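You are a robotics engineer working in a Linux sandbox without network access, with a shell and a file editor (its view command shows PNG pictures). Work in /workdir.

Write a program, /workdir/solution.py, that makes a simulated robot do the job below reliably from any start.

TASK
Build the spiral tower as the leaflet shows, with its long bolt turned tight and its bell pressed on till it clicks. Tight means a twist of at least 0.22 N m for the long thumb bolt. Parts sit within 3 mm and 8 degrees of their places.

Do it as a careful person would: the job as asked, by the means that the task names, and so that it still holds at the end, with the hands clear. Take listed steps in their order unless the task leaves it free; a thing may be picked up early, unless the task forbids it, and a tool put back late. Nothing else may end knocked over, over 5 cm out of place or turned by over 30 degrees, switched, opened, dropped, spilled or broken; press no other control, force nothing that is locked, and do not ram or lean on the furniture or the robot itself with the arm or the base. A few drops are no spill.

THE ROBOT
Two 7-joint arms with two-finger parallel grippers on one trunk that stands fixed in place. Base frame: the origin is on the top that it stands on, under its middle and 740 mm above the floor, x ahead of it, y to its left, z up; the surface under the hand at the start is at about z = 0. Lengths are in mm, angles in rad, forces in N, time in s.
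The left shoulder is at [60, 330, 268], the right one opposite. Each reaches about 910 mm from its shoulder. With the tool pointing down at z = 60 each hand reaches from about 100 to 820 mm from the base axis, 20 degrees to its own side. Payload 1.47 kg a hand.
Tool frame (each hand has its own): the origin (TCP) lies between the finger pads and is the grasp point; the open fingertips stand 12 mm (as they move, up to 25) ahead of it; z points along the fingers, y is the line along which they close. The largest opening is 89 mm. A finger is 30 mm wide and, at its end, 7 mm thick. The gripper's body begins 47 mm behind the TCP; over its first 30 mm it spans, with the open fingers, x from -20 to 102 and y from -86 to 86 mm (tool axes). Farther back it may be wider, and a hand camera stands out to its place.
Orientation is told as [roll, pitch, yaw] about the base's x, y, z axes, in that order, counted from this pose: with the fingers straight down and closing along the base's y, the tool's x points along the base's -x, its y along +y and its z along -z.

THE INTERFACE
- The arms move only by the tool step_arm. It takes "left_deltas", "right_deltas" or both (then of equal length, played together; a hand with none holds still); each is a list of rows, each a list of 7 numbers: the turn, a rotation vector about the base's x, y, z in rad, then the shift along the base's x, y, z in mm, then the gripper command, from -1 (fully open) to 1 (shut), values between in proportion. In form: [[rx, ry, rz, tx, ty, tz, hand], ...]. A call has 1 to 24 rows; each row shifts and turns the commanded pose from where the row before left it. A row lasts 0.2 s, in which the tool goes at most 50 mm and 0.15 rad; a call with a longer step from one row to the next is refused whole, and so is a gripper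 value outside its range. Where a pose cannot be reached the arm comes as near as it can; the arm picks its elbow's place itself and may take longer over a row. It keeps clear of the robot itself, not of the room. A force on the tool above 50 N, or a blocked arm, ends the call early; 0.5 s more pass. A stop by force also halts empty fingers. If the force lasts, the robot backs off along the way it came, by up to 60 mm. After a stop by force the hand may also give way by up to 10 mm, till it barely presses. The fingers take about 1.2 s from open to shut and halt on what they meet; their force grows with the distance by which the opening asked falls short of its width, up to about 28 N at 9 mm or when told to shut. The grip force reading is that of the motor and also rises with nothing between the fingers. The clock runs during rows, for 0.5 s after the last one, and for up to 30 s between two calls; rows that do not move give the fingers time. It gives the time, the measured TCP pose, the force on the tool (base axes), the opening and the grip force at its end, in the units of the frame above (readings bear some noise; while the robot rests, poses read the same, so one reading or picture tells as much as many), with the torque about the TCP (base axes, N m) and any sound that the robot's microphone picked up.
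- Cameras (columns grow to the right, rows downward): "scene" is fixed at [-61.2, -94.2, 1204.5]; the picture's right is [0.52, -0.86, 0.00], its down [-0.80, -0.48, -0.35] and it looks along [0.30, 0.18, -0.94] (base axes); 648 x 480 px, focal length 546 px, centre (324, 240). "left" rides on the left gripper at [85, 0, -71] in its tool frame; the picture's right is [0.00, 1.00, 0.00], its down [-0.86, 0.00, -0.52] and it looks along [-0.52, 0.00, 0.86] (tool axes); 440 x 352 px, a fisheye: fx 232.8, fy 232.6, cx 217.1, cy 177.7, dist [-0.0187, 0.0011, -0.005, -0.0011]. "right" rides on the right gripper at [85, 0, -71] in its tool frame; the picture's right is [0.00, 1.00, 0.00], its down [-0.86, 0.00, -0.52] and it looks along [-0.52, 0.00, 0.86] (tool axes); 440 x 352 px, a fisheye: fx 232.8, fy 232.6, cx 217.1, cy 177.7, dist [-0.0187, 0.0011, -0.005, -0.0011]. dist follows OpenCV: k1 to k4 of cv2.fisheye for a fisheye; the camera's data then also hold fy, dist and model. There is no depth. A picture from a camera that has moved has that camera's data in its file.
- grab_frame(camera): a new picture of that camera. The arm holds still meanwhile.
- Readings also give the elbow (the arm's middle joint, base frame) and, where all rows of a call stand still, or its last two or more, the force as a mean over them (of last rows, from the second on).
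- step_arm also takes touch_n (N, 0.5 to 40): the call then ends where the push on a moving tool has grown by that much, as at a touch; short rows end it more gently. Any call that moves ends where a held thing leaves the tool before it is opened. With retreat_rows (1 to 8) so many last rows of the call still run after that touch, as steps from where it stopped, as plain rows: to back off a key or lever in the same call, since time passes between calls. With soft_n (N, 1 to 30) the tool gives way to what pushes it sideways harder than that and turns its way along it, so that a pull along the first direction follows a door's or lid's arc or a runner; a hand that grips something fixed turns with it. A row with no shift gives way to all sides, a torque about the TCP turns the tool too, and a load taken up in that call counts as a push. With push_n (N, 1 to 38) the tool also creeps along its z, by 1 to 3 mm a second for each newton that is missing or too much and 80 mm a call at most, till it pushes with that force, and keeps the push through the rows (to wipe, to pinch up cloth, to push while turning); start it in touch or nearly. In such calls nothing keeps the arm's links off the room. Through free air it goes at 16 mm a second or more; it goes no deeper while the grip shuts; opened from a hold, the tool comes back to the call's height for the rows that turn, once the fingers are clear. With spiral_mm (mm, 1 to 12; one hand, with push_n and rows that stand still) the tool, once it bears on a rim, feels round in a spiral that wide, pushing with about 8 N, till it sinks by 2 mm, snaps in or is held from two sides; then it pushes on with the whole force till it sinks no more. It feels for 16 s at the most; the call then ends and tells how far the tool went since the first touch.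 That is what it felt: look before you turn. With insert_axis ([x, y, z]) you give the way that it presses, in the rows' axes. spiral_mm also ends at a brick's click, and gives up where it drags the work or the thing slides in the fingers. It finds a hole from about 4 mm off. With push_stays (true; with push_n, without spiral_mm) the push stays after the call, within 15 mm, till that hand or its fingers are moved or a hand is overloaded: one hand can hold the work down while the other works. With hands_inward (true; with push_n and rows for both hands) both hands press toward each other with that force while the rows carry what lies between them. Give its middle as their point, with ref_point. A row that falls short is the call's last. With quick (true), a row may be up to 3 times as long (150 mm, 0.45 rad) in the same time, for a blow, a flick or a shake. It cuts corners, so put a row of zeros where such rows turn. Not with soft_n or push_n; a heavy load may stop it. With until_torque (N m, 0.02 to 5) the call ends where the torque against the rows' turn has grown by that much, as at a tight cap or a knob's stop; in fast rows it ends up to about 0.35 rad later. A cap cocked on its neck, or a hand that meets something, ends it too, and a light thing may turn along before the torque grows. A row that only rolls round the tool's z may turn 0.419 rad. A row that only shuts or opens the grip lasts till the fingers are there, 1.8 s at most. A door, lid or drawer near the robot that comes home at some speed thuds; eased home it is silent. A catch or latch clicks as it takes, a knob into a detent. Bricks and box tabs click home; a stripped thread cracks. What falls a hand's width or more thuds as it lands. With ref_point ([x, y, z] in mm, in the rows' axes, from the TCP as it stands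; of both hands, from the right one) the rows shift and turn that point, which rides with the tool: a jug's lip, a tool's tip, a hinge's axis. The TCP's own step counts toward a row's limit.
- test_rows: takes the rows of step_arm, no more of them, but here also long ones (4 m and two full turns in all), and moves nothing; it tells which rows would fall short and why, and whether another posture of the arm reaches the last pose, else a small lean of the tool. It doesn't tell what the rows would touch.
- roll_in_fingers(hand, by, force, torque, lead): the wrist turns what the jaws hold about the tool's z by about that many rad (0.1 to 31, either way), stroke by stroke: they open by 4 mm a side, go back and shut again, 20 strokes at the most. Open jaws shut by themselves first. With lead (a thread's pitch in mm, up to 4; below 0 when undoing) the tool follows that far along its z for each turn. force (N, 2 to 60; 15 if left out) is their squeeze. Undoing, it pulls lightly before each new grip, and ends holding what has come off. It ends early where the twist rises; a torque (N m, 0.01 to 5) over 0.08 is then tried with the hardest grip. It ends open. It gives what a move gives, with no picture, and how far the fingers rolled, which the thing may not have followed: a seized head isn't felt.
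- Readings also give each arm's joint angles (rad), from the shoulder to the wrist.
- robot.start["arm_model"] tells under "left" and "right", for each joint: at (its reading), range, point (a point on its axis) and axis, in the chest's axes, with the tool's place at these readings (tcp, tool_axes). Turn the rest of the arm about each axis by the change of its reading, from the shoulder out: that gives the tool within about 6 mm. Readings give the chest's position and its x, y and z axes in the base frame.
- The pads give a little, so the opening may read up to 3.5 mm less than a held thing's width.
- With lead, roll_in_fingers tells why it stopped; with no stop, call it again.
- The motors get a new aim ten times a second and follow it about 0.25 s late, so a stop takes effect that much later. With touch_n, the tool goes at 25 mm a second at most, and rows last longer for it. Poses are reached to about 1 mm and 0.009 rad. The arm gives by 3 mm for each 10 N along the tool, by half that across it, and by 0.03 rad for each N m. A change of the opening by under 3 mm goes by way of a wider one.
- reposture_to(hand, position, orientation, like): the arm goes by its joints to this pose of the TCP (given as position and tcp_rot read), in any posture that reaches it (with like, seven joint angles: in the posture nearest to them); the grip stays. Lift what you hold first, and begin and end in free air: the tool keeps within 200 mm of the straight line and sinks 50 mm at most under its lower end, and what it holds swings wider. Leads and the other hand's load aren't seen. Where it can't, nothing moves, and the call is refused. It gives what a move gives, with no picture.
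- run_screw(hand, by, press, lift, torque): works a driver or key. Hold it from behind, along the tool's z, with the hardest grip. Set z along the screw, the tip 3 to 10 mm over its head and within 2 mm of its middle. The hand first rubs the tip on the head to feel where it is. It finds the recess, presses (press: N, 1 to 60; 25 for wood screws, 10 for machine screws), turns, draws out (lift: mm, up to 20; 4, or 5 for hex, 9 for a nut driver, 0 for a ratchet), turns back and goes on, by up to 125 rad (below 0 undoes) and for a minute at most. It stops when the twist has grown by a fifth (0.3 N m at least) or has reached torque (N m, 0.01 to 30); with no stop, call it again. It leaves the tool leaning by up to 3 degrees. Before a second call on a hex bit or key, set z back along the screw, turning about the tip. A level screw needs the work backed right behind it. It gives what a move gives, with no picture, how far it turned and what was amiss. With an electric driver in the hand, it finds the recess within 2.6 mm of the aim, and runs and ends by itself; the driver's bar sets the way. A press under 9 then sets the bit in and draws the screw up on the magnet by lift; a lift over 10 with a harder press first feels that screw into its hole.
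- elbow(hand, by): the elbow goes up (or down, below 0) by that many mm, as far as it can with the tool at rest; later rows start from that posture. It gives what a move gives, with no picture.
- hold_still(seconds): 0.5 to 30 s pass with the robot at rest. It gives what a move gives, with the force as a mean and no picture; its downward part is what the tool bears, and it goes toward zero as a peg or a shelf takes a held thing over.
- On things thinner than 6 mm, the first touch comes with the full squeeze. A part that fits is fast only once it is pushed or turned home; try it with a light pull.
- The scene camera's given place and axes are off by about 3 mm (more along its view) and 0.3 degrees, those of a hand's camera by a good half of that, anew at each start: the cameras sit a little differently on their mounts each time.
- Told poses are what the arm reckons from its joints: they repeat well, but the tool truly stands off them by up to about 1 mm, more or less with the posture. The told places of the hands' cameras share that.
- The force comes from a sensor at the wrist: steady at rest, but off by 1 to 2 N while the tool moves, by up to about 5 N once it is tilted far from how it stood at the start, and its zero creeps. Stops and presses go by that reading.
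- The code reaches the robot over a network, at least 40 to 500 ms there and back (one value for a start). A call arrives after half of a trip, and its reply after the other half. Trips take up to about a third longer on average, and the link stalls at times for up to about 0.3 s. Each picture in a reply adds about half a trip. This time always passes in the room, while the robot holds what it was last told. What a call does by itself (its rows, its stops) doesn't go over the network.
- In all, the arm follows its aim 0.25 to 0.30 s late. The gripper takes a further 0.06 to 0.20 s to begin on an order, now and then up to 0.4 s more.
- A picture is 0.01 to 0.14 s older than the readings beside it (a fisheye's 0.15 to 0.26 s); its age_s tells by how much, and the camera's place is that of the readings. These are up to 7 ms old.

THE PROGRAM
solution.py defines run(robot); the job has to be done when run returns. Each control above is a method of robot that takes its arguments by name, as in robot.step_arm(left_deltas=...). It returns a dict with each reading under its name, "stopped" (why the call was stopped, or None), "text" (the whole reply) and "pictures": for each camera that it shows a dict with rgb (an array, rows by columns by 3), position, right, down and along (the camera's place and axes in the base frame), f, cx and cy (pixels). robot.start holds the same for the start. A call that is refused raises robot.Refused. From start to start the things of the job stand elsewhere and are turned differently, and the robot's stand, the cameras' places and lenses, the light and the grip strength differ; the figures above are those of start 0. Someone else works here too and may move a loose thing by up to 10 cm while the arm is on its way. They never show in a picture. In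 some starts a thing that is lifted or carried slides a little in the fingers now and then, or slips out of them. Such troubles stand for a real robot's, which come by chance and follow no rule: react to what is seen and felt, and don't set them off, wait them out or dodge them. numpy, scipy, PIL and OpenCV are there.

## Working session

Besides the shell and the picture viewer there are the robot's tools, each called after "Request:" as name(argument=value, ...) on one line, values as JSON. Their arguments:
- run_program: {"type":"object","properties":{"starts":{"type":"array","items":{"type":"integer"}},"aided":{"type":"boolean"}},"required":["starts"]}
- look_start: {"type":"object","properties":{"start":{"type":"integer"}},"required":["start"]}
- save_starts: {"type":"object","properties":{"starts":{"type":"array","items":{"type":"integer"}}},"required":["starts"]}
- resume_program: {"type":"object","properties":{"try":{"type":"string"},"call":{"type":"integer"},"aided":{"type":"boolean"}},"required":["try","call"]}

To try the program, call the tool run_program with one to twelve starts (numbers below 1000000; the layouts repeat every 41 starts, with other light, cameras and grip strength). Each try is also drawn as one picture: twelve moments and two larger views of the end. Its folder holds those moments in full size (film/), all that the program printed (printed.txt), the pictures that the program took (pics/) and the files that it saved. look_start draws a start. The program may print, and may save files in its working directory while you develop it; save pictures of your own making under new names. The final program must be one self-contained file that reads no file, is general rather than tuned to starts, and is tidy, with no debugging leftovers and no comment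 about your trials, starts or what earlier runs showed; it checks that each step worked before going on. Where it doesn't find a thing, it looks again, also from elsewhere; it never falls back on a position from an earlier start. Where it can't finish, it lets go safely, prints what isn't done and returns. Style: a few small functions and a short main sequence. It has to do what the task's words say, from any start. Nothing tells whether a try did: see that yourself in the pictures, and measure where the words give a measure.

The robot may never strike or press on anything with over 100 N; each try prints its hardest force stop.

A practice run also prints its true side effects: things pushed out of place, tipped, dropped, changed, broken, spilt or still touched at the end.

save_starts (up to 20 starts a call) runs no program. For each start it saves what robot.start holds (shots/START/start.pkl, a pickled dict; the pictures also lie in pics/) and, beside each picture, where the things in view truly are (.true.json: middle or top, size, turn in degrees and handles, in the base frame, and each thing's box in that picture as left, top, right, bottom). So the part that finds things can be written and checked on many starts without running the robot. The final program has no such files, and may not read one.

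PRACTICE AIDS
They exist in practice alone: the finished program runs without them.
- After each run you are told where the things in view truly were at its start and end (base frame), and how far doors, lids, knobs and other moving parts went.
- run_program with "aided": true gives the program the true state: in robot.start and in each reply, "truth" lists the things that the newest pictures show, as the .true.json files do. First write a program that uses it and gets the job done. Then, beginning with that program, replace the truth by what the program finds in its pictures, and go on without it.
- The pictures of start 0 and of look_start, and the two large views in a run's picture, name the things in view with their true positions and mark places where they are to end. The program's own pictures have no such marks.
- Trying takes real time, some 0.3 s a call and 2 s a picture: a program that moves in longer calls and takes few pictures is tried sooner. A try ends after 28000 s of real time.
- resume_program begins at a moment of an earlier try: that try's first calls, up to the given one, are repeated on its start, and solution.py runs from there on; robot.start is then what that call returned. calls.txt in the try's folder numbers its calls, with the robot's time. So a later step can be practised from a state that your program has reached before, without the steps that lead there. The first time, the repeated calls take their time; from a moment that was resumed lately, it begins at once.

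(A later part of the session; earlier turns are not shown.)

```bash
cd /workdir; cat src/f_plan.py src/g_job.py
```

```text
# ---------------------------------------------------------------- choosing grips

LOOK_HEIGHT, HOVER, RETREAT = 70.0, 24.0, 55.0
LEANS = np.radians([0, 180, *[side * lean for lean in (15, 25, 35, *range(45, 180, 10)) for side in (1, -1)]])


class Move(NamedTuple):
    cost: float
    arm: Arm
    hold: np.ndarray         # the tool's pose in the part's frame
    width: float
    skew: float = np.inf     # how far the hand leans from the best way of seating the part
    goal: np.ndarray = None
    seats: bool = False      # whether the goal is the part's seat


def skew(kind, hold):
    """Most parts are best seated with an upright hand; the bolt with a leaning one whose camera sees its tip."""
    return abs(np.arctan2(hold[2, 0], -hold[2, 2]) + 0.7 * (kind is BOLT))


def bite(grip, hold):
    """How far the line that a grip touches reaches into the pads of a hand that holds the part so."""
    x, _, z = apply(inv(hold) @ grip.frame, np.outer(np.linspace(-1, 1, 5), grip.depth * UP)).T
    return np.minimum(fingertip(grip.width) - z, 1.5 * (15 - abs(x))).max()


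def holds(part, heights):
    """(cost, hold, width, skew) for each way in which a hand could close on the part as it lies."""
    steepest = 1.4 if part.T[2, 2] < -0.7 else 1.0
    for grip, flip, lean in itertools.product(part.kind.grips, (0, PI), LEANS):
        turn = grip.frame @ pose(yaw=flip, pitch=lean) @ DOWN
        slopes = (part.T @ turn)[2, :3]
        tilt = np.arccos(np.clip(-slopes[2], -1, 1))
        options = []
        for side in (0, 5, -5, 9, -9, 12, -12) if tilt < steepest and abs(slopes[1]) < 0.45 else ():
            T = part.T @ turn @ pose(side, 0, grip.depth - fingertip(grip.width))
            hold = inv(part.T) @ raised(T, max(0, 0.2 - heights.under_hand(T, grip.width)))
            depth = bite(grip, hold)
            if depth > 2.3:
                fits = grip.fits and depth > 4
                cost = 2 * tilt + 10 / depth + abs(side) / 40 + (not fits) * (0.5 + 9 / grip.width)
                options.append((cost, hold, grip.width, skew(part.kind, turn) if fits else np.inf))
        if options:
            yield min(options, key=lambda option: option[0])


def strain(arm, T, width):
    """How awkward a pose is for the arm, and how near to what the robot shuns: its own body and the columns."""
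    q, fingers = arm.solve(T), apply(T, np.concatenate(hand_points(round(width), PLAY)))
    crowding = np.max(np.where(fingers[:, 2:] < 22, 82, 74) - norm(fingers[:, None, :2] - COLUMNS))
    return (max(0, abs(q[6]) - 2.2) + 2 * max(0, 1.1 - q[3], q[3] - 2.9) + abs(q[4]) / 2 + abs(q[0]) / 4
            + max(0, crowding) / 3 + max(0, 55 - arm.gap(q)) / 20)


def pickups(part, arms, heights):
    """The moves that pick the part up, best first; those like one that has been tried come later."""
    options = []
    for (cost, hold, width, lean), arm in itertools.product(holds(part, heights), arms):
        T = part.T @ hold
        if arm.reaches(T, heights, LOOK_HEIGHT):
            away = twist_between(arm.T, raised(T, LOOK_HEIGHT))
            cost += strain(arm, T, width) + min(norm(away[:3]) / 60 + 2 * norm(away[3:]), 0.7)
            cost += sum(0.3 + 0.6 * near(hold, old.hold, 15, 0.6) + near(hold, old.hold, 6, 0.15)
                        for old in part.tried if old.arm is arm)
            options.append(Move(cost, arm, hold, width, lean))
    return sorted(options, key=lambda move: move.cost)


def cheapest(moves):
    return min(filter(None, moves), key=lambda move: move.cost, default=None)


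def first(options):
    return next(filter(None, options), None)


def delivery(move, goal, heights, rise):
    """The move, completed by a goal, or None if its hand cannot let go there."""
    arm, T = move.arm, goal @ move.hold
    if not arm.reaches(T, heights, rise):
        return None
    room = heights.under_hand(T, move.width)
    turn = abs(arm.solve(T)[6] - arm.q[6]) / 8 if arm.load else 0
    cost = move.cost + strain(arm, T, move.width) + turn + max(0, 1 - room / 8) / 2
    return move._replace(cost=cost, goal=goal) if room > 0 else None


def seating(kind, moves, seat, heights, slack=np.inf):
    """The best of the moves that take the part straight to its seat, in any turn that suits it; or None."""
    count, best = kind.turns or 24, None
    for move in moves:
        if move.skew <= slack and (best is None or move.cost < best.cost):
            best = cheapest([best] + [delivery(move, seat @ pose(yaw=2 * PI * i / count), heights, kind.socket + HOVER)
                                      for i in range(count)])
    return best and best._replace(seats=True)


def free_places(part, rest, heights):
    """The resting pose, moved to bare level patches and turned; those nearest to the arms' best reach first."""
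    rest = pose(*-apply(rest, part.kind.shape.corners.mean(0))[:2]) @ rest
    points = apply(rest, part.kind.shape.points[::2])
    spots = itertools.product(range(212, 521, 28), range(-560, 561, 28))
    for x, y in sorted(spots, key=lambda spot: norm(spot - part.middle[:2]) + 2 * abs(spot[0] - 370) + abs(spot[1])):
        for yaw in np.arange(8) * PI / 4 + heading(part.T @ inv(rest)):
            floor = heights.at(apply(pose(x, y, 0, yaw), points), wide=True)
            if floor.max() < TRAY_FLOOR + 0.1 and np.ptp(floor) < 0.1:
                yield pose(x, y, floor[0], yaw) @ rest


def lets_go(move, rest):
    """Whether the hand stays above a bare table when the part that it holds has this pose."""
    fingers, body = (apply(rest @ move.hold, points)[:, 2].min() for points in hand_points(round(move.width), PLAY))
    return fingers > 0 and body > 4 and (rest @ move.hold)[2, 2] < -0.15


def layings(part, moves, rest, heights, tries=640):
    """For one free place after the other, the best of the moves that let the part go there in this pose."""
    moves = [move for move in moves if lets_go(move, rest)]
    for place in itertools.islice(free_places(part, rest, heights), tries * bool(moves)):
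        move = cheapest(delivery(move, place, heights, HOVER + 30) for move in moves[:40]
                        if move.arm.solve(place @ move.hold @ pose(z=-RETREAT)) is not None)
        if move and move.arm.gap(move.arm.solve(place @ move.hold)) > 60:
            yield move


@functools.lru_cache(None)
def tips_to(kind, axis, tilt):
    """The tilt at which a part comes to rest when let go about this far from its usual pose, round a level axis."""
    points = (kind.shape.corners - kind.shape.centre) @ resting_poses(kind)[0][:3, :3].T

    def level(angle):
        return -np.min(np.cos(angle) * points[:, 2] + np.sin(angle) * np.cross(axis, points)[:, 2])

    tilt += 0.1
    while (lower := min(tilt, tilt - 0.05, tilt + 0.05, key=level)) != tilt:
        tilt = lower
    return round(tilt, 1)


def tipping(part, moves, heights, most):
    """A move that lets the part go so that it tips into its usual pose, or at least to less tilt than the most."""
    kind, usual, options = part.kind, resting_poses(part.kind)[0], []
    for tilt, move, side in itertools.product(np.arange(0, 2.1, 0.1), moves, (1, -1)):
        axis = side * (usual @ move.hold)[:3, 1]
        end = tips_to(kind, tuple(axis.round(2)), tilt)
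        rest = grounded(kind, nudged(usual, np.r_[0, 0, 0, tilt * axis]), 15 * (tilt - end > 1.05))
        if end < most and lets_go(move, rest):
            options.append((round(end) + abs(tilt - end) / 2, move, rest))
    options.sort(key=lambda option: option[0])
    return first(first(layings(part, [move], rest, heights, 160)) for _, move, rest in options[:16])


def next_move(part, seat, arms, heights, cleared):
    """The move that takes the part to its seat, else one that makes that easier; cleared is the map without it."""
    kind, usual, moves = part.kind, resting_poses(part.kind)[0], pickups(part, arms, heights)
    askew = kind.turns == 1 and part.T[2, 2] < 0.995

    def after(move):
        moved = Part(kind, move.goal)
        return moved, pickups(moved, arms, Heights([*cleared.solids, moved.tris], cleared.walls))

    for slack in (0.12, 0.65):
        stagings = itertools.islice(layings(part, moves, usual, cleared), 48)
        best = (seating(kind, [] if askew and slack < 0.5 else moves, seat, cleared, slack)
                or first(move for move in stagings if seating(kind, after(move)[1], seat, cleared, slack)))
        if best:
            return best
    if lies_as_usual(kind, part.T):
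        return None
    most = np.arccos(np.clip(usual[2, :3] @ part.T[2, :3], -1, 1)) - 0.3
    shifts = list(itertools.islice(layings(part, moves, grounded(kind, part.T), cleared), 0, 120, 7))
    return (first(move for move in shifts if first(layings(*after(move), usual, cleared)))
            or tipping(part, moves, cleared, most) or first(move for move in shifts if tipping(*after(move), cleared, most)))


# ---------------------------------------------------------------- the bench and what stands on it

class Bench:
    def __init__(self, robot):
        self.robot, self.arms = robot, [Arm(robot, "left"), Arm(robot, "right")]
        for arm, other in (self.arms, self.arms[::-1]):
            arm.neighbour = other.balls(other.solve(other.home))
        self.parts, self.base, self.leaflet = [], None, []
        self.walls, self.fixtures = Walls(-470, 800, 665), [apply(pose(475, y), LEAFLET) for y in (-220, 0, 220)]

    def heights(self, without=None):
        parts = [part.tris for part in self.parts if part is not without and (part is self.base or not part.lost)]
        return Heights([ROBOT, *self.fixtures, *parts], self.walls)

    def built(self):
        return [part for part in self.parts if part.step]

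    def go(self, arm, goal):
        """Sends the other arm home and this one to a pose."""
        for mover, T in [(other, other.home) for other in self.arms if other is not arm] + [(arm, goal)]:
            if not near(mover.T, T, 8, 0.1):
                heights = self.heights(without=mover.load)
                mover.draw_clear(Heights(self.fixtures[:1], self.walls), heights)
                mover.go(T, heights)

    def look(self, arm):
        return arm.look(self.leaflet)

    def toward(self, part, view):
        """The view, knowing which other parts may stand in front of this one."""
        view = copy.copy(view)
        view.hidden = view.hidden + [other.tris for other in self.parts if other is not part and not other.lost
                                     and norm(other.middle[:2] - part.middle[:2]) < 170]
        return view

    def view_from(self, station, turns, arms=None):
        """A view down a station's z, with the camera in the first of these turns that a hand manages; or None."""
        heights = self.heights()
        for turn, arm in itertools.product(turns, arms or sorted(self.arms, key=lambda a: norm(a.shoulder - station[:3, 3]))):
            T = station @ pose(yaw=-arm.outward * turn, pitch=0.54) @ DOWN @ pose(*-CAMERA)
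            if arm.reaches(T, heights) and heights.under_hand(T, FULLY_OPEN) > 35:
                with contextlib.suppress(NoWay):
                    self.go(arm, T)
                    arm.grip(FULLY_OPEN)
                    return self.look(arm)
        return None

    def sweep(self, x, height):
        """Views along the whole table; both hands look at its middle, where their fingers hide something."""
        left, right = self.arms
        rows = self.walls.right + np.linspace(170, 1070, 6)
        places = [(y, right) for y in rows[rows < 90]] + [(y, left) for y in rows[rows > -180][::-1]]
        views = [self.view_from(pose(x, y, height), (1.57, 2.4, PI, -2.4, -1.57), [arm]) for y, arm in places]
        return list(filter(None, views))

    def outlooks(self, point):
        """One set of views after the other: from above a point, then of the whole table from new places."""
        station = pose(np.clip(point[0], 200, 520), max(point[1], self.walls.right + 130), 310)
        for turns in (1.57, 2.4, PI, 0.8), (-1.57, -2.4, -0.8):
            yield list(filter(None, [self.view_from(station, turns)]))
        for x, height in (290, 270), (470, 330), (380, 340):
            yield self.sweep(x, height)

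    def surround(self, point):
        """Close views of a point from up to three sides."""
        heights = self.heights()

        def view_from_side(bearing):
            stations = [pose(*point, bearing + aside, slant) @ pose(z=distance) for aside in (0, 0.6, -0.6)
                        for slant, distance in ((0.55, 200), (0.3, 260), (0.8, 260))]
            return first(self.view_from(station, (PI, 2.4, -2.4)) for station in stations
                         if heights.above(np.linspace(station[:3, 3], point, 40)[:32]) > 0)

        return list(itertools.islice(filter(None, map(view_from_side, np.array([1, 2, 3, 0]) * PI / 2)), 3))

    def survey(self):
        """Finds the walls, the leaflet, the trays and all the parts, and calibrates both hand cameras."""
        right, self.parts = self.arms[1], []
        start = View(self.robot.start["pictures"]["right"], right, [hand_tris(right.T, right.width), ROBOT])
        self.walls = self.walls._replace(right=border([Plan(start)], 1, -440, -1000) or min(-470, right.T[1, 3] - 100))
        views = self.sweep(380, 340)
        self.map_room(views)
        self.parts = [self.base] = self.identify([BASE], views)
        if self.base.lost:
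            self.refind_base()
        for arm in self.arms:
            self.calibrate(arm)
        for view in views:
            view.frame = view.told @ view.arm.mount
        for tray in spot([Plan(view) for view in views], [TRAY, TRAY], [], self.heights()):
            T = refine(views, TRAY.shape, pose(*tray.T[:2, 3], 0, wrap(4 * heading(tray.T)) / 4), [5, 5, 0.1, 1e-3, 1e-3, 0.05])
            self.fixtures += [apply(T, TRAY.shape.tris)] + [apply(T, HOLDERS)] * int(T[1, 3] < self.base.T[1, 3])
            note("tray", T[:2, 3], heading(T))  # DEV
        self.parts = self.parts + self.identify(KINDS[1:], views)
        for part in self.parts:
            if part.lost:
                self.refind(part)

    def identify(self, kinds, views):
        """A part for each of these kinds; one that the views do not show counts as lost."""
        parts, missing = spot([Plan(view) for view in views], kinds, self.parts, self.heights()), list(kinds)
        for part in parts:
            missing.remove(part.kind)
        return parts + [Part(kind, pose(350), lost=True) for kind in missing]

    def map_room(self, views):
        stand = find_leaflet([Plan(view) for view in views])
        self.fixtures = [apply(stand, LEAFLET)]
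        self.leaflet = [apply(stand @ pose(pitch=LEAFLET_LEAN), box(-5, 5, -208, 208, -5, 315))]
        for view in views:
            view.hidden += self.leaflet
        plans = [Plan(view) for view in views]
        self.walls = Walls(border(plans, 1, -440, -1000) or self.walls.right, border(plans, 1, 380, 1000) or 800,
                           border(plans, 0, 620, 900) or self.walls.front)
        note("walls", np.array(self.walls), stand[:2, 3])  # DEV

    def calibrate(self, arm):
        """Measures how the arm's camera sits from pictures all round the base."""
        heights, toward = self.heights(), self.base.middle[:2] - arm.shoulder[:2]
        middle = arm.shoulder[:2] + toward * np.clip(norm(toward), 300, 620) / norm(toward)
        middle[0] = min(middle[0], 380)
        bearing, views = np.arctan2(*(middle - arm.shoulder[:2])[::-1]), []
        for turn, z in ((0.7, 190), (2.3, 120), (4.0, 190), (5.6, 120)):
            T = pose(*middle, z, bearing + turn) @ DOWN
            if arm.reaches(T, heights) and heights.under_hand(T, FULLY_OPEN) > 30:
                self.go(arm, T)
                views.append(self.look(arm))
        arm.mount, self.base.T = calibrate(views, BASE.shape, self.base.T)
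        note("mount", arm.side, twist_between(np.eye(4), arm.mount) * [1, 1, 1, 57, 57, 57], self.base.T[:3, 3], heading(self.base.T), np.array([match(v, BASE.shape, self.base.T) for v in views]))  # DEV

    def refind(self, part, seat=None):
        """Finds a part anew that is not where it was; looks at its seat too, and first if it was last seen there."""
        known, heights = [other for other in self.parts if not other.lost], self.heights()
        hunches = [] if seat is None else [Part(part.kind, seat)]
        sighted = (rough for views in self.outlooks(part.middle)
                   for rough in spot([Plan(view) for view in views], [part.kind] * 2, known, heights, fallen=True))
        order = (hunches, sighted) if hunches and norm((seat - part.T)[:2, 3]) < 30 else (sighted, hunches)
        found = first(self.examine(rough, known, heights) for rough in itertools.chain(*order))
        if not found:
            raise Trouble("the " + part.kind.name + " is not to be found")
        part.T, part.lost = unspun(part.kind, found.T), False

    def examine(self, rough, known, heights):
        """The part as close views from all round show it, or None if they do not bear it out."""
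        kind, views = rough.kind, [self.toward(rough, view) for view in self.surround(rough.middle)]
        seeds = [rough] + [part for view in views
                           for _, part in Plan(view).without(known, kind.colour).sightings(kind, heights, True)
                           if norm(part.middle - rough.middle) < 60]

        def possible(T):
            points, in_tower = apply(T, kind.shape.corners), kind is BOLT and T[2, 2] > 0.99
            return (points[:, 2].min() > -3 and np.mean(points[:, 2] < heights.floor(points.mean(0)) - 2) < 0.25
                    and (in_tower or heights.buried(apply(T, kind.shape.points)) < 0.36))

        poses, fit = [T for seed in seeds for T in (seed.T, seed.turned_round())], (0, rough.T)
        for up in sorted({round(T[2, 2]) for T in poses}, reverse=True):
            fit = best_fit(views, kind.shape, [T for T in poses if round(T[2, 2]) == up], possible, fit)
        fit = best_fit(views, kind.shape, [Part(kind, fit[1]).turned_over()], possible, fit)
        T = best_fit(views, kind.shape, [raised(fit[1], z) for z in (-8, -4, 0, 4, 8)], possible, fit)[1]
        for view in views: note("examine", kind.name, len(seeds), match(view, kind.shape, T), len(view.edges(kind.shape, T)), Part(kind, T).middle, T[:3, 2], keep=(view, kind.name, T))  # DEV
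        scores = sorted(match(view, kind.shape, T) for view in views)
        return Part(kind, T) if views and possible(T) and np.mean(scores[-2:]) > 0.38 else None

    def refind_base(self):
        """Finds the base anew; with parts on it, which hide its bosses, it is taken not to have turned right round."""
        loose = [part for part in self.parts if not (part.lost or part.step)]
        found = first(first(spot([Plan(view) for view in views], [BASE], loose, self.heights()))
                      for views in self.outlooks(self.base.middle))
        if not found:
            raise Trouble("the base is not to be found")
        backward = self.built() and not near(found.T, self.base.T, np.inf, PI / 2)
        self.move_base(found.turned_round() if backward else found.T)
        self.base.lost = False

    def move_base(self, T):
        shift = T @ inv(self.base.T)
        for part in [self.base, *self.built()]:
            part.T = shift @ part.T

    def track_base(self, view):
        """Follows the base, which gives a little when parts are pushed onto it."""
        view = self.toward(self.base, view)
        if len(view.edges(BASE.shape, self.base.T)) < 60:
            return
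        T = refine([view], BASE.shape, shuffle(view, BASE.shape, self.base.T, 7, 0.03), [3, 3, 0.05, 1e-3, 1e-3, 0.05])
        note("base", match(view, BASE.shape, T), len(view.edges(BASE.shape, T)), twist_between(self.base.T, T)[[0, 1, 5]] * [1, 1, 57])  # DEV
        if match(view, BASE.shape, T) < 0.35:
            self.base.lost = True
            raise Trouble("the base has moved")
        self.move_base(T)

    def locate(self, arm, part, span):
        """Fits a loose part's pose to a close view, level on its floor if it seems so; tells how well it matches."""
        view, kind, floor = self.toward(part, self.look(arm)), part.kind, self.heights(without=part).floor(part.middle)
        guesses = [part.T]
        if part.T[2, 2] > 0.995:
            guesses[:0] = [pose(*part.T[:2, 3], floor, heading(part.T) + turn) for turn in (0, PI)[:1 + (kind is CHUTE)]]
        elif any(rest[2, :3] @ part.T[2, :3] > 0.995 for rest in resting_poses(kind)):
            guesses[:0] = [grounded(kind, part.T, floor)]
        options = []
        for rank, guess in enumerate(guesses):
            flat = polish(view, kind, guess, span)
            free = refine([view], kind.shape, flat, [3, 3, 2.5, 0.06, 0.06, 0.1], (6, 5, 4, 4, 3, 3, 2, 2))
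            options += [(match(view, kind.shape, T) - doubt - 0.015 * rank, T) for T, doubt in ((flat, 0), (free, 0.05))]
        score, T = max(options, key=lambda option: option[0])
        note("locate", kind.name, np.array([o[0] for o in options]), T[:3, 3], twist_between(part.T, T), keep=(view, kind.name, T))  # DEV
        part.T = unspun(kind, T)
        return score
```

```bash
cd /workdir; cat src/a_shapes.py src/b_parts.py
```

```text
import contextlib
import copy
import functools
import itertools
import re
from dataclasses import dataclass, replace
from typing import NamedTuple

import cv2
import numpy as np
from scipy.spatial import ConvexHull
from scipy.spatial.transform import Rotation

PI = np.pi
UP = np.array([0.0, 0.0, 1.0])


# ---------------------------------------------------------------- poses

def pose(x=0.0, y=0.0, z=0.0, yaw=0.0, pitch=0.0, roll=0.0):
    T = np.eye(4)
    T[:3, :3] = Rotation.from_euler("xyz", [roll, pitch, yaw]).as_matrix()
    T[:3, 3] = x, y, z
    return T


def inv(T):
    return np.linalg.inv(T)


def apply(T, points):
    return np.asarray(points) @ T[:3, :3].T + T[:3, 3]


def nudged(T, twist):
    """T shifted by twist[:3] and turned about its own origin by twist[3:], in base axes."""
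    N = T.copy()
    N[:3, :3] = Rotation.from_rotvec(twist[3:]).as_matrix() @ T[:3, :3]
    N[:3, 3] += twist[:3]
    return N


def twist_between(A, B):
    return np.r_[B[:3, 3] - A[:3, 3], Rotation.from_matrix(B[:3, :3] @ A[:3, :3].T).as_rotvec()]


def raised(T, height):
    return pose(z=height) @ T


def near(A, B, distance, angle):
    away = twist_between(A, B)
    return norm(away[:3]) < distance and norm(away[3:]) < angle


def at_least(T, level):
    return raised(T, max(0, level - T[2, 3]))


def wrap(angle):
    return (angle + PI) % (2 * PI) - PI


def heading(T):
    return np.arctan2(T[1, 0], T[0, 0])


def norm(v):
    return np.linalg.norm(v, axis=-1)


# ---------------------------------------------------------------- shapes

def loft(sections, closed=False):
    """Outward triangles of the solid through a row of equally long loops."""
    a = np.asarray(sections, float)
    b = np.roll(a, -1, 0)
    caps = []
    if not closed:
        caps = [[s[0], s[i], s[i + 1]] for s in (a[0][::-1], a[-1]) for i in range(1, len(s) - 1)]
        a, b = a[:-1], b[:-1]
    c, d = np.roll(a, -1, 1), np.roll(b, -1, 1)
    tris = np.concatenate([np.stack(t, 2).reshape(-1, 3, 3) for t in ((a, c, d), (a, d, b))]
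                          + [np.reshape(caps, (-1, 3, 3))])
    return tris if np.linalg.det(tris).sum() > 0 else tris[:, ::-1]


def lathe(profile, sides=32, x=0.0, y=0.0):
    """The solid swept by a loop of (radius, height) about an upright axis."""
    angles = PI / 2 + np.arange(sides) * 2 * PI / sides
    return loft([[(x + r * np.cos(a), y + r * np.sin(a), z) for r, z in profile] for a in angles], True)


def ring(inner, outer, z0, z1, **where):
    return lathe([(inner, z0), (outer, z0), (outer, z1), (inner, z1)], **where)


def box(x0, x1, y0, y1, z0, z1):
    return loft([[(x0, y0, z), (x1, y0, z), (x1, y1, z), (x0, y1, z)] for z in (z0, z1)])


class Shape:
    """Triangles, and points along the edges at which a picture can show a line; without creases, its outlines only."""

    def __init__(self, *solids, spacing=1.5, creases=True):
        tris = np.concatenate(solids)
        normals = np.cross(tris[:, 1] - tris[:, 0], tris[:, 2] - tris[:, 0])
        keep = norm(normals) > 1e-6
        self.tris, self.normals = tris[keep], normals[keep] / norm(normals[keep])[:, None]
        self.corners = np.unique(self.tris.reshape(-1, 3).round(3), axis=0)
        self.centre = np.average(self.tris.sum(1) / 4, 0, np.linalg.det(self.tris))
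        faces, rows = {}, []
        for tri, normal in zip(self.tris.round(3) + 0.0, self.normals):
            for a, b in zip(tri, np.roll(tri, 1, 0)):
                faces[(*a, *b)] = normal
        for ends, left in faces.items():
            right = faces.get(ends[3:] + ends[:3])
            if right is not None and ends[:3] < ends[3:] and left @ right < 0.998:
                a, b = np.reshape(ends, (2, 3))
                count = max(1, round(norm(b - a) / spacing))
                rows += [(a + (b - a) * (i + 0.5) / count, (b - a) / norm(b - a), left, right)
                         for i in range(count)]
        self.points, self.tangents, self.left, self.right = np.swapaxes(rows, 0, 1)
        self.sharp = creases & (np.sum(self.left * self.right, 1) < 0.8)


# ---------------------------------------------------------------- the parts

def hexed(profile, hexagonal):
    """Like lathe, but the loop's first points sweep hexagons, whose flats face along x."""
    sections = []
    for i in range(24):
        angle, swell = PI / 2 + i * PI / 12, 1 / np.cos((i % 4 - 2) * PI / 12)
        loop = [(r * swell if k < hexagonal else r, z) for k, (r, z) in enumerate(profile)]
        sections.append([(r * np.cos(angle), r * np.sin(angle), z) for r, z in loop])
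    return loft(sections, True)


def boss(bore, z):
    return hexed([(11, z), (11, z + 4.7), (9.8, z + 5.9), (bore + 1.2, z + 5.9), (bore, z + 4.7), (bore, z)], 3)


def hub(bore, radius, height):
    """A bored cylinder with a socket for a boss underneath."""
    return hexed([(11.4, 6.3), (11.4, 0), (radius, 0), (radius, height), (bore, height), (bore, 6.3)], 2)


def star(z0, z1):
    """The bolt's knob, with two of its six lobes along y."""
    outline = [(r, PI / 2 + i * PI / 3 + turn) for i in range(6) for r, turn in ((17, -0.085), (17, 0.085), (13.8, PI / 6))]
    return loft([[(0, 0, z) if axis else (r * np.cos(a), r * np.sin(a), z)
                  for axis, z in ((True, z0), (False, z0), (False, z1), (True, z1))] for r, a in outline], True)


def board(length, width, height, corner=8.0):
    outline = [(sx * (length / 2 - corner) + corner * np.cos(a), sy * (width / 2 - corner) + corner * np.sin(a))
               for k, (sx, sy) in enumerate([(1, 1), (-1, 1), (-1, -1), (1, -1)])
               for a in (k + np.linspace(0, 1, 5)) * PI / 2]
    return loft([[(x, y, z) for x, y in outline] for z in (0, height)])


def half_turn(r0, r1, z0, z1):
    """A strip that sinks by one ramp's height on its way round the -x side."""
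    return loft([[(-r * np.sin(PI * t), r * np.cos(PI * t), z + RAMP_RISE * (1 - t))
                  for r, z in ((r0, z0), (r1, z0), (r1, z1), (r0, z1))] for t in np.linspace(0, 1, 19)])


def trough(y0, y1, z0, z1):
    """A strip that slopes along the chute."""
    return loft([[(x, y, z + fall) for y, z in ((y0, z0), (y1, z0), (y1, z1), (y0, z1))]
                 for x, fall in ((-32.7, 0), (32.7, -4.8))])


def all_round(z, depth, width, count=12, fits=True):
    return [Grip((0, 0, z), PI * i / count, depth, width, fits) for i in range(count)]


def radial(radius, z, degrees, depth, width, fits=True):
    """Grips that close along a radius of the part."""
    return [Grip((radius * np.cos(a), radius * np.sin(a), z), a, depth, width, fits) for a in np.radians(degrees)]


def endwise(length, depth):
    """The grip from end to end of a round part that lies on its side."""
    return [Grip((0, 0, length / 2), 0, depth, length, False, PI / 2)]


class Grip(NamedTuple):
    """Where the pads meet a part: the middle of that line, the way they close, and half the line's length."""
    point: tuple
    angle: float
    depth: float
    width: float
    fits: bool = True   # false for a grip that only serves to move the part about
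    roll: float = 0.0   # how far the line leans from the part's z

    @property
    def frame(self):
        return pose(*self.point, self.angle - PI / 2, 0, self.roll)


@dataclass(eq=False)
class Kind:
    name: str
    colour: str
    shape: Shape
    turns: int           # how often it looks the same in a full turn; 0 if its turn does not matter
    grips: list = ()
    socket: float = 6.0  # how deep it goes onto or into its seat
    coats: list = ()     # colour and triangles of each piece, if not all of one colour
    push: float = 14.0   # the force with which it is seated

    def __post_init__(self):
        self.coats = self.coats or [(self.colour, self.shape.tris)]


RAMP_RISE, BOARD_TOP, TRAY_FLOOR, BOLT_LENGTH = 12.0, 22.0, 4.0, 141.0
TOWER, WELL = pose(-40, 13, BOARD_TOP), pose(60, -32, BOARD_TOP)
RING = pose(yaw=2 * PI / 3) @ pose(45)

BOARD = board(224, 156, BOARD_TOP)
BOSSES = np.concatenate([apply(TOWER, boss(2.6, 0)), box(-18.7, 0.7, -36.8, -27.2, BOARD_TOP, BOARD_TOP + 5),
                         apply(WELL, ring(4.7, 9.5, 0, 6))])
BASE = Kind("base", "wood", Shape(BOARD, BOSSES, spacing=2), 1, coats=[("wood", BOARD), ("black", BOSSES)])
DRUM = Kind("foot drum", "orange", Shape(hub(4.4, 20, 24), boss(4.4, 24)), 6, all_round(16, 8, 39.5) + endwise(30, 8))
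CUP = Kind("catch cup", "white", Shape(
    lathe([(10, 0), (34.4, 0), (34.4, 15), (31.2, 15), (31.2, 3), (10, 3)], 48)), 0,
    all_round(9, 6, 68.5) + radial(31, 10, range(0, 360, 30), 5, 7, False))
CHUTE = Kind("chute", "orange", Shape(
    trough(-10.6, -8, 24, 34), trough(8, 10.6, 24, 34), trough(-9, 9, 24.2, 26.5), box(-19, 11, -10, 10, 0, 21)), 1,
    [Grip((-3, 0, 24), PI / 2, 9, 21), *[Grip((0, y, 27), 0, 4, 65.4, False) for y in (-6, 0, 6)]])
GREEN = Kind("green ramp", "green", Shape(
    hub(4.4, 18, RAMP_RISE), boss(4.4, RAMP_RISE),
    half_turn(34.7, 37.2, 0.3, 10), half_turn(53.2, 55.3, 0.3, 10), half_turn(35.5, 54.5, 0.5, 2),
    *[apply(pose(yaw=a), box(17, 35, -4.3, 4.3, 8.5, 11.9)) for a in (5 * PI / 6, 7 * PI / 6)]), 1,
    radial(18.6, 7, range(140, 221, 20), 5, 73.2) + all_round(14.6, 2.4, 22, 3) + radial(0, 7, (70, 90, 110), 5, 36, False)
    + radial(43.3, 16, (110, 130), 4, 24, False) + radial(43.3, 7, [250], 4, 24, False))
WHITE = replace(GREEN, name="white ramp", colour="white", coats=())
BRACKET = Kind("funnel bracket", "orange", Shape(
    hub(3.4, 17.1, 22), apply(RING, box(-30, -12, -8, 8, 17, 21.9)),
    apply(RING, lathe([(9.3, 16), (15, 16), (15, 22), (10.4, 22), (9.3, 20.9)]))), 1,
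    all_round(15, 7, 34) + all_round(5, 5, 34, fits=False))
COLLAR = Kind("brass collar", "brass", Shape(
    lathe([(4.2, 0), (12.4, 0), (13.3, 0.9), (13.3, 7.1), (12.4, 8), (4.2, 8)])), 0,
    all_round(4.5, 3.5, 26.3) + endwise(8, 6), 0, push=4)
SHAFT = lathe([(0, 0), (2, 0), (2.5, 1.5), (2.5, BOLT_LENGTH), (0, BOLT_LENGTH)], 16)
KNOB = np.concatenate([lathe([(0, BOLT_LENGTH), (6.6, BOLT_LENGTH), (6.6, 145), (0, 145)], 16), star(145, 158)])
BOLT = Kind("thumb bolt", "black", Shape(SHAFT, KNOB), 0,
            [Grip((0, 0, 151), PI / 2, 10, 33), *[Grip((0, 0, z), PI / 2, 7, 5, False) for z in (110, 90, 70, 45, 20)]], BOLT_LENGTH,
            [("black", KNOB), ("steel", SHAFT)], push=4)
POST = Kind("bell post", "black", Shape(lathe(
    [(0, 0), (3.7, 0), (4.4, 0.8), (4.4, 12.7), (6.6, 12.7), (6.6, 35), (2.6, 35), (2.6, 40), (2.3, 41.1), (1.4, 42.1),
     (0, 42.5)], 24), creases=False), 0, all_round(28, 7, 13.5) + endwise(42.5, 5), 12.7, push=10)
FUNNEL = Kind("funnel", "white", Shape(
    lathe([(6.8, 0), (8.8, 0), (8.8, 8), (24.4, 23), (24.4, 32.3), (21, 32.3), (21, 24), (6.8, 9)])), 0,
    all_round(27.3, 5, 48.5) + all_round(4, 4, 17.6, fits=False), 8, [("white", ring(17, 24, 26, 32))], push=8)
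BELL = Kind("bell", "brass", Shape(lathe(
    [(0, 7.7), (6.6, 7.7), (6.6, 15), (15.3, 5), (15.3, 0), (16.6, 0), (16.5, 5), (15.9, 9.5), (13.8, 13.5), (9.7, 17),
     (5.9, 18.5), (5.9, 29.5), (0, 29.5)])), 0,
    all_round(24.5, 5, 12.2) + all_round(4, 4, 33, fits=False), 7, push=34)
KINDS = [BASE, *[GREEN] * 4, *[WHITE] * 3, CUP, FUNNEL, DRUM, CHUTE, BRACKET, COLLAR, BELL, BOLT, POST]

LEAFLET_WIDTH, LEAFLET_LEAN = 400.0, 0.52
LEAFLET = np.concatenate([apply(pose(pitch=LEAFLET_LEAN), box(0, 5, -LEAFLET_WIDTH / 2, LEAFLET_WIDTH / 2, z, z + 15))
                          for z in range(0, 305, 15)])
TRAY = Kind("tray", "blue", Shape(
    box(-150, 150, -146, 146, 0, TRAY_FLOOR), *[box(x, x + 3, -146, 146, 0, 9) for x in (-150, 147)],
    *[box(-147, 147, y, y + 3, 0, 9) for y in (-146, 143)], spacing=4), 4)
HOLDERS = np.concatenate([lathe([(0, 0), (r, 0), (r, top), (0, top)], 12, 99, y)
                          for y, r, top in ((104, 14, 11), (-40, 10, 15), (-106, 11, 42))])
COLUMNS = np.array([(60, -330), (60, 330)])
POSTS = [(0, 0, 48, 125), (-4, -6, 20, 600)] + [(x, y, r, top) for x, y in COLUMNS for r, top in ((65, 12), (51, 330))]
ROBOT = np.concatenate([lathe([(0, 0), (r, 0), (r, top), (0, top)], 16, x, y) for x, y, r, top in POSTS])


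class Step(NamedTuple):
    """A part of the leaflet, the part that receives it, and its place in the base's frame."""
    kind: Kind
    onto: Kind
    place: np.ndarray


RAMPS = [DRUM, GREEN, WHITE, GREEN, WHITE, GREEN, WHITE, GREEN]
TOP = raised(TOWER, 24 + 7 * RAMP_RISE)
STEPS = [Step(DRUM, BASE, TOWER),
         Step(CUP, BASE, WELL),
         Step(CHUTE, BASE, pose(-4.6, -32, BOARD_TOP)),
         *[Step(RAMPS[i + 1], RAMPS[i], raised(TOWER, 24 + i * RAMP_RISE) @ pose(yaw=i * PI)) for i in range(7)],
         Step(BRACKET, GREEN, TOP),
         Step(COLLAR, BRACKET, raised(TOP, 22)),
         Step(BOLT, COLLAR, raised(TOP, 30 - BOLT_LENGTH)),
         Step(POST, BASE, raised(WELL, 6 - 12.7)),
         Step(FUNNEL, BRACKET, raised(TOP @ RING, 22 - 8.5)),
         Step(BELL, POST, raised(WELL, 6 + 22.3 - 7.7))]
```

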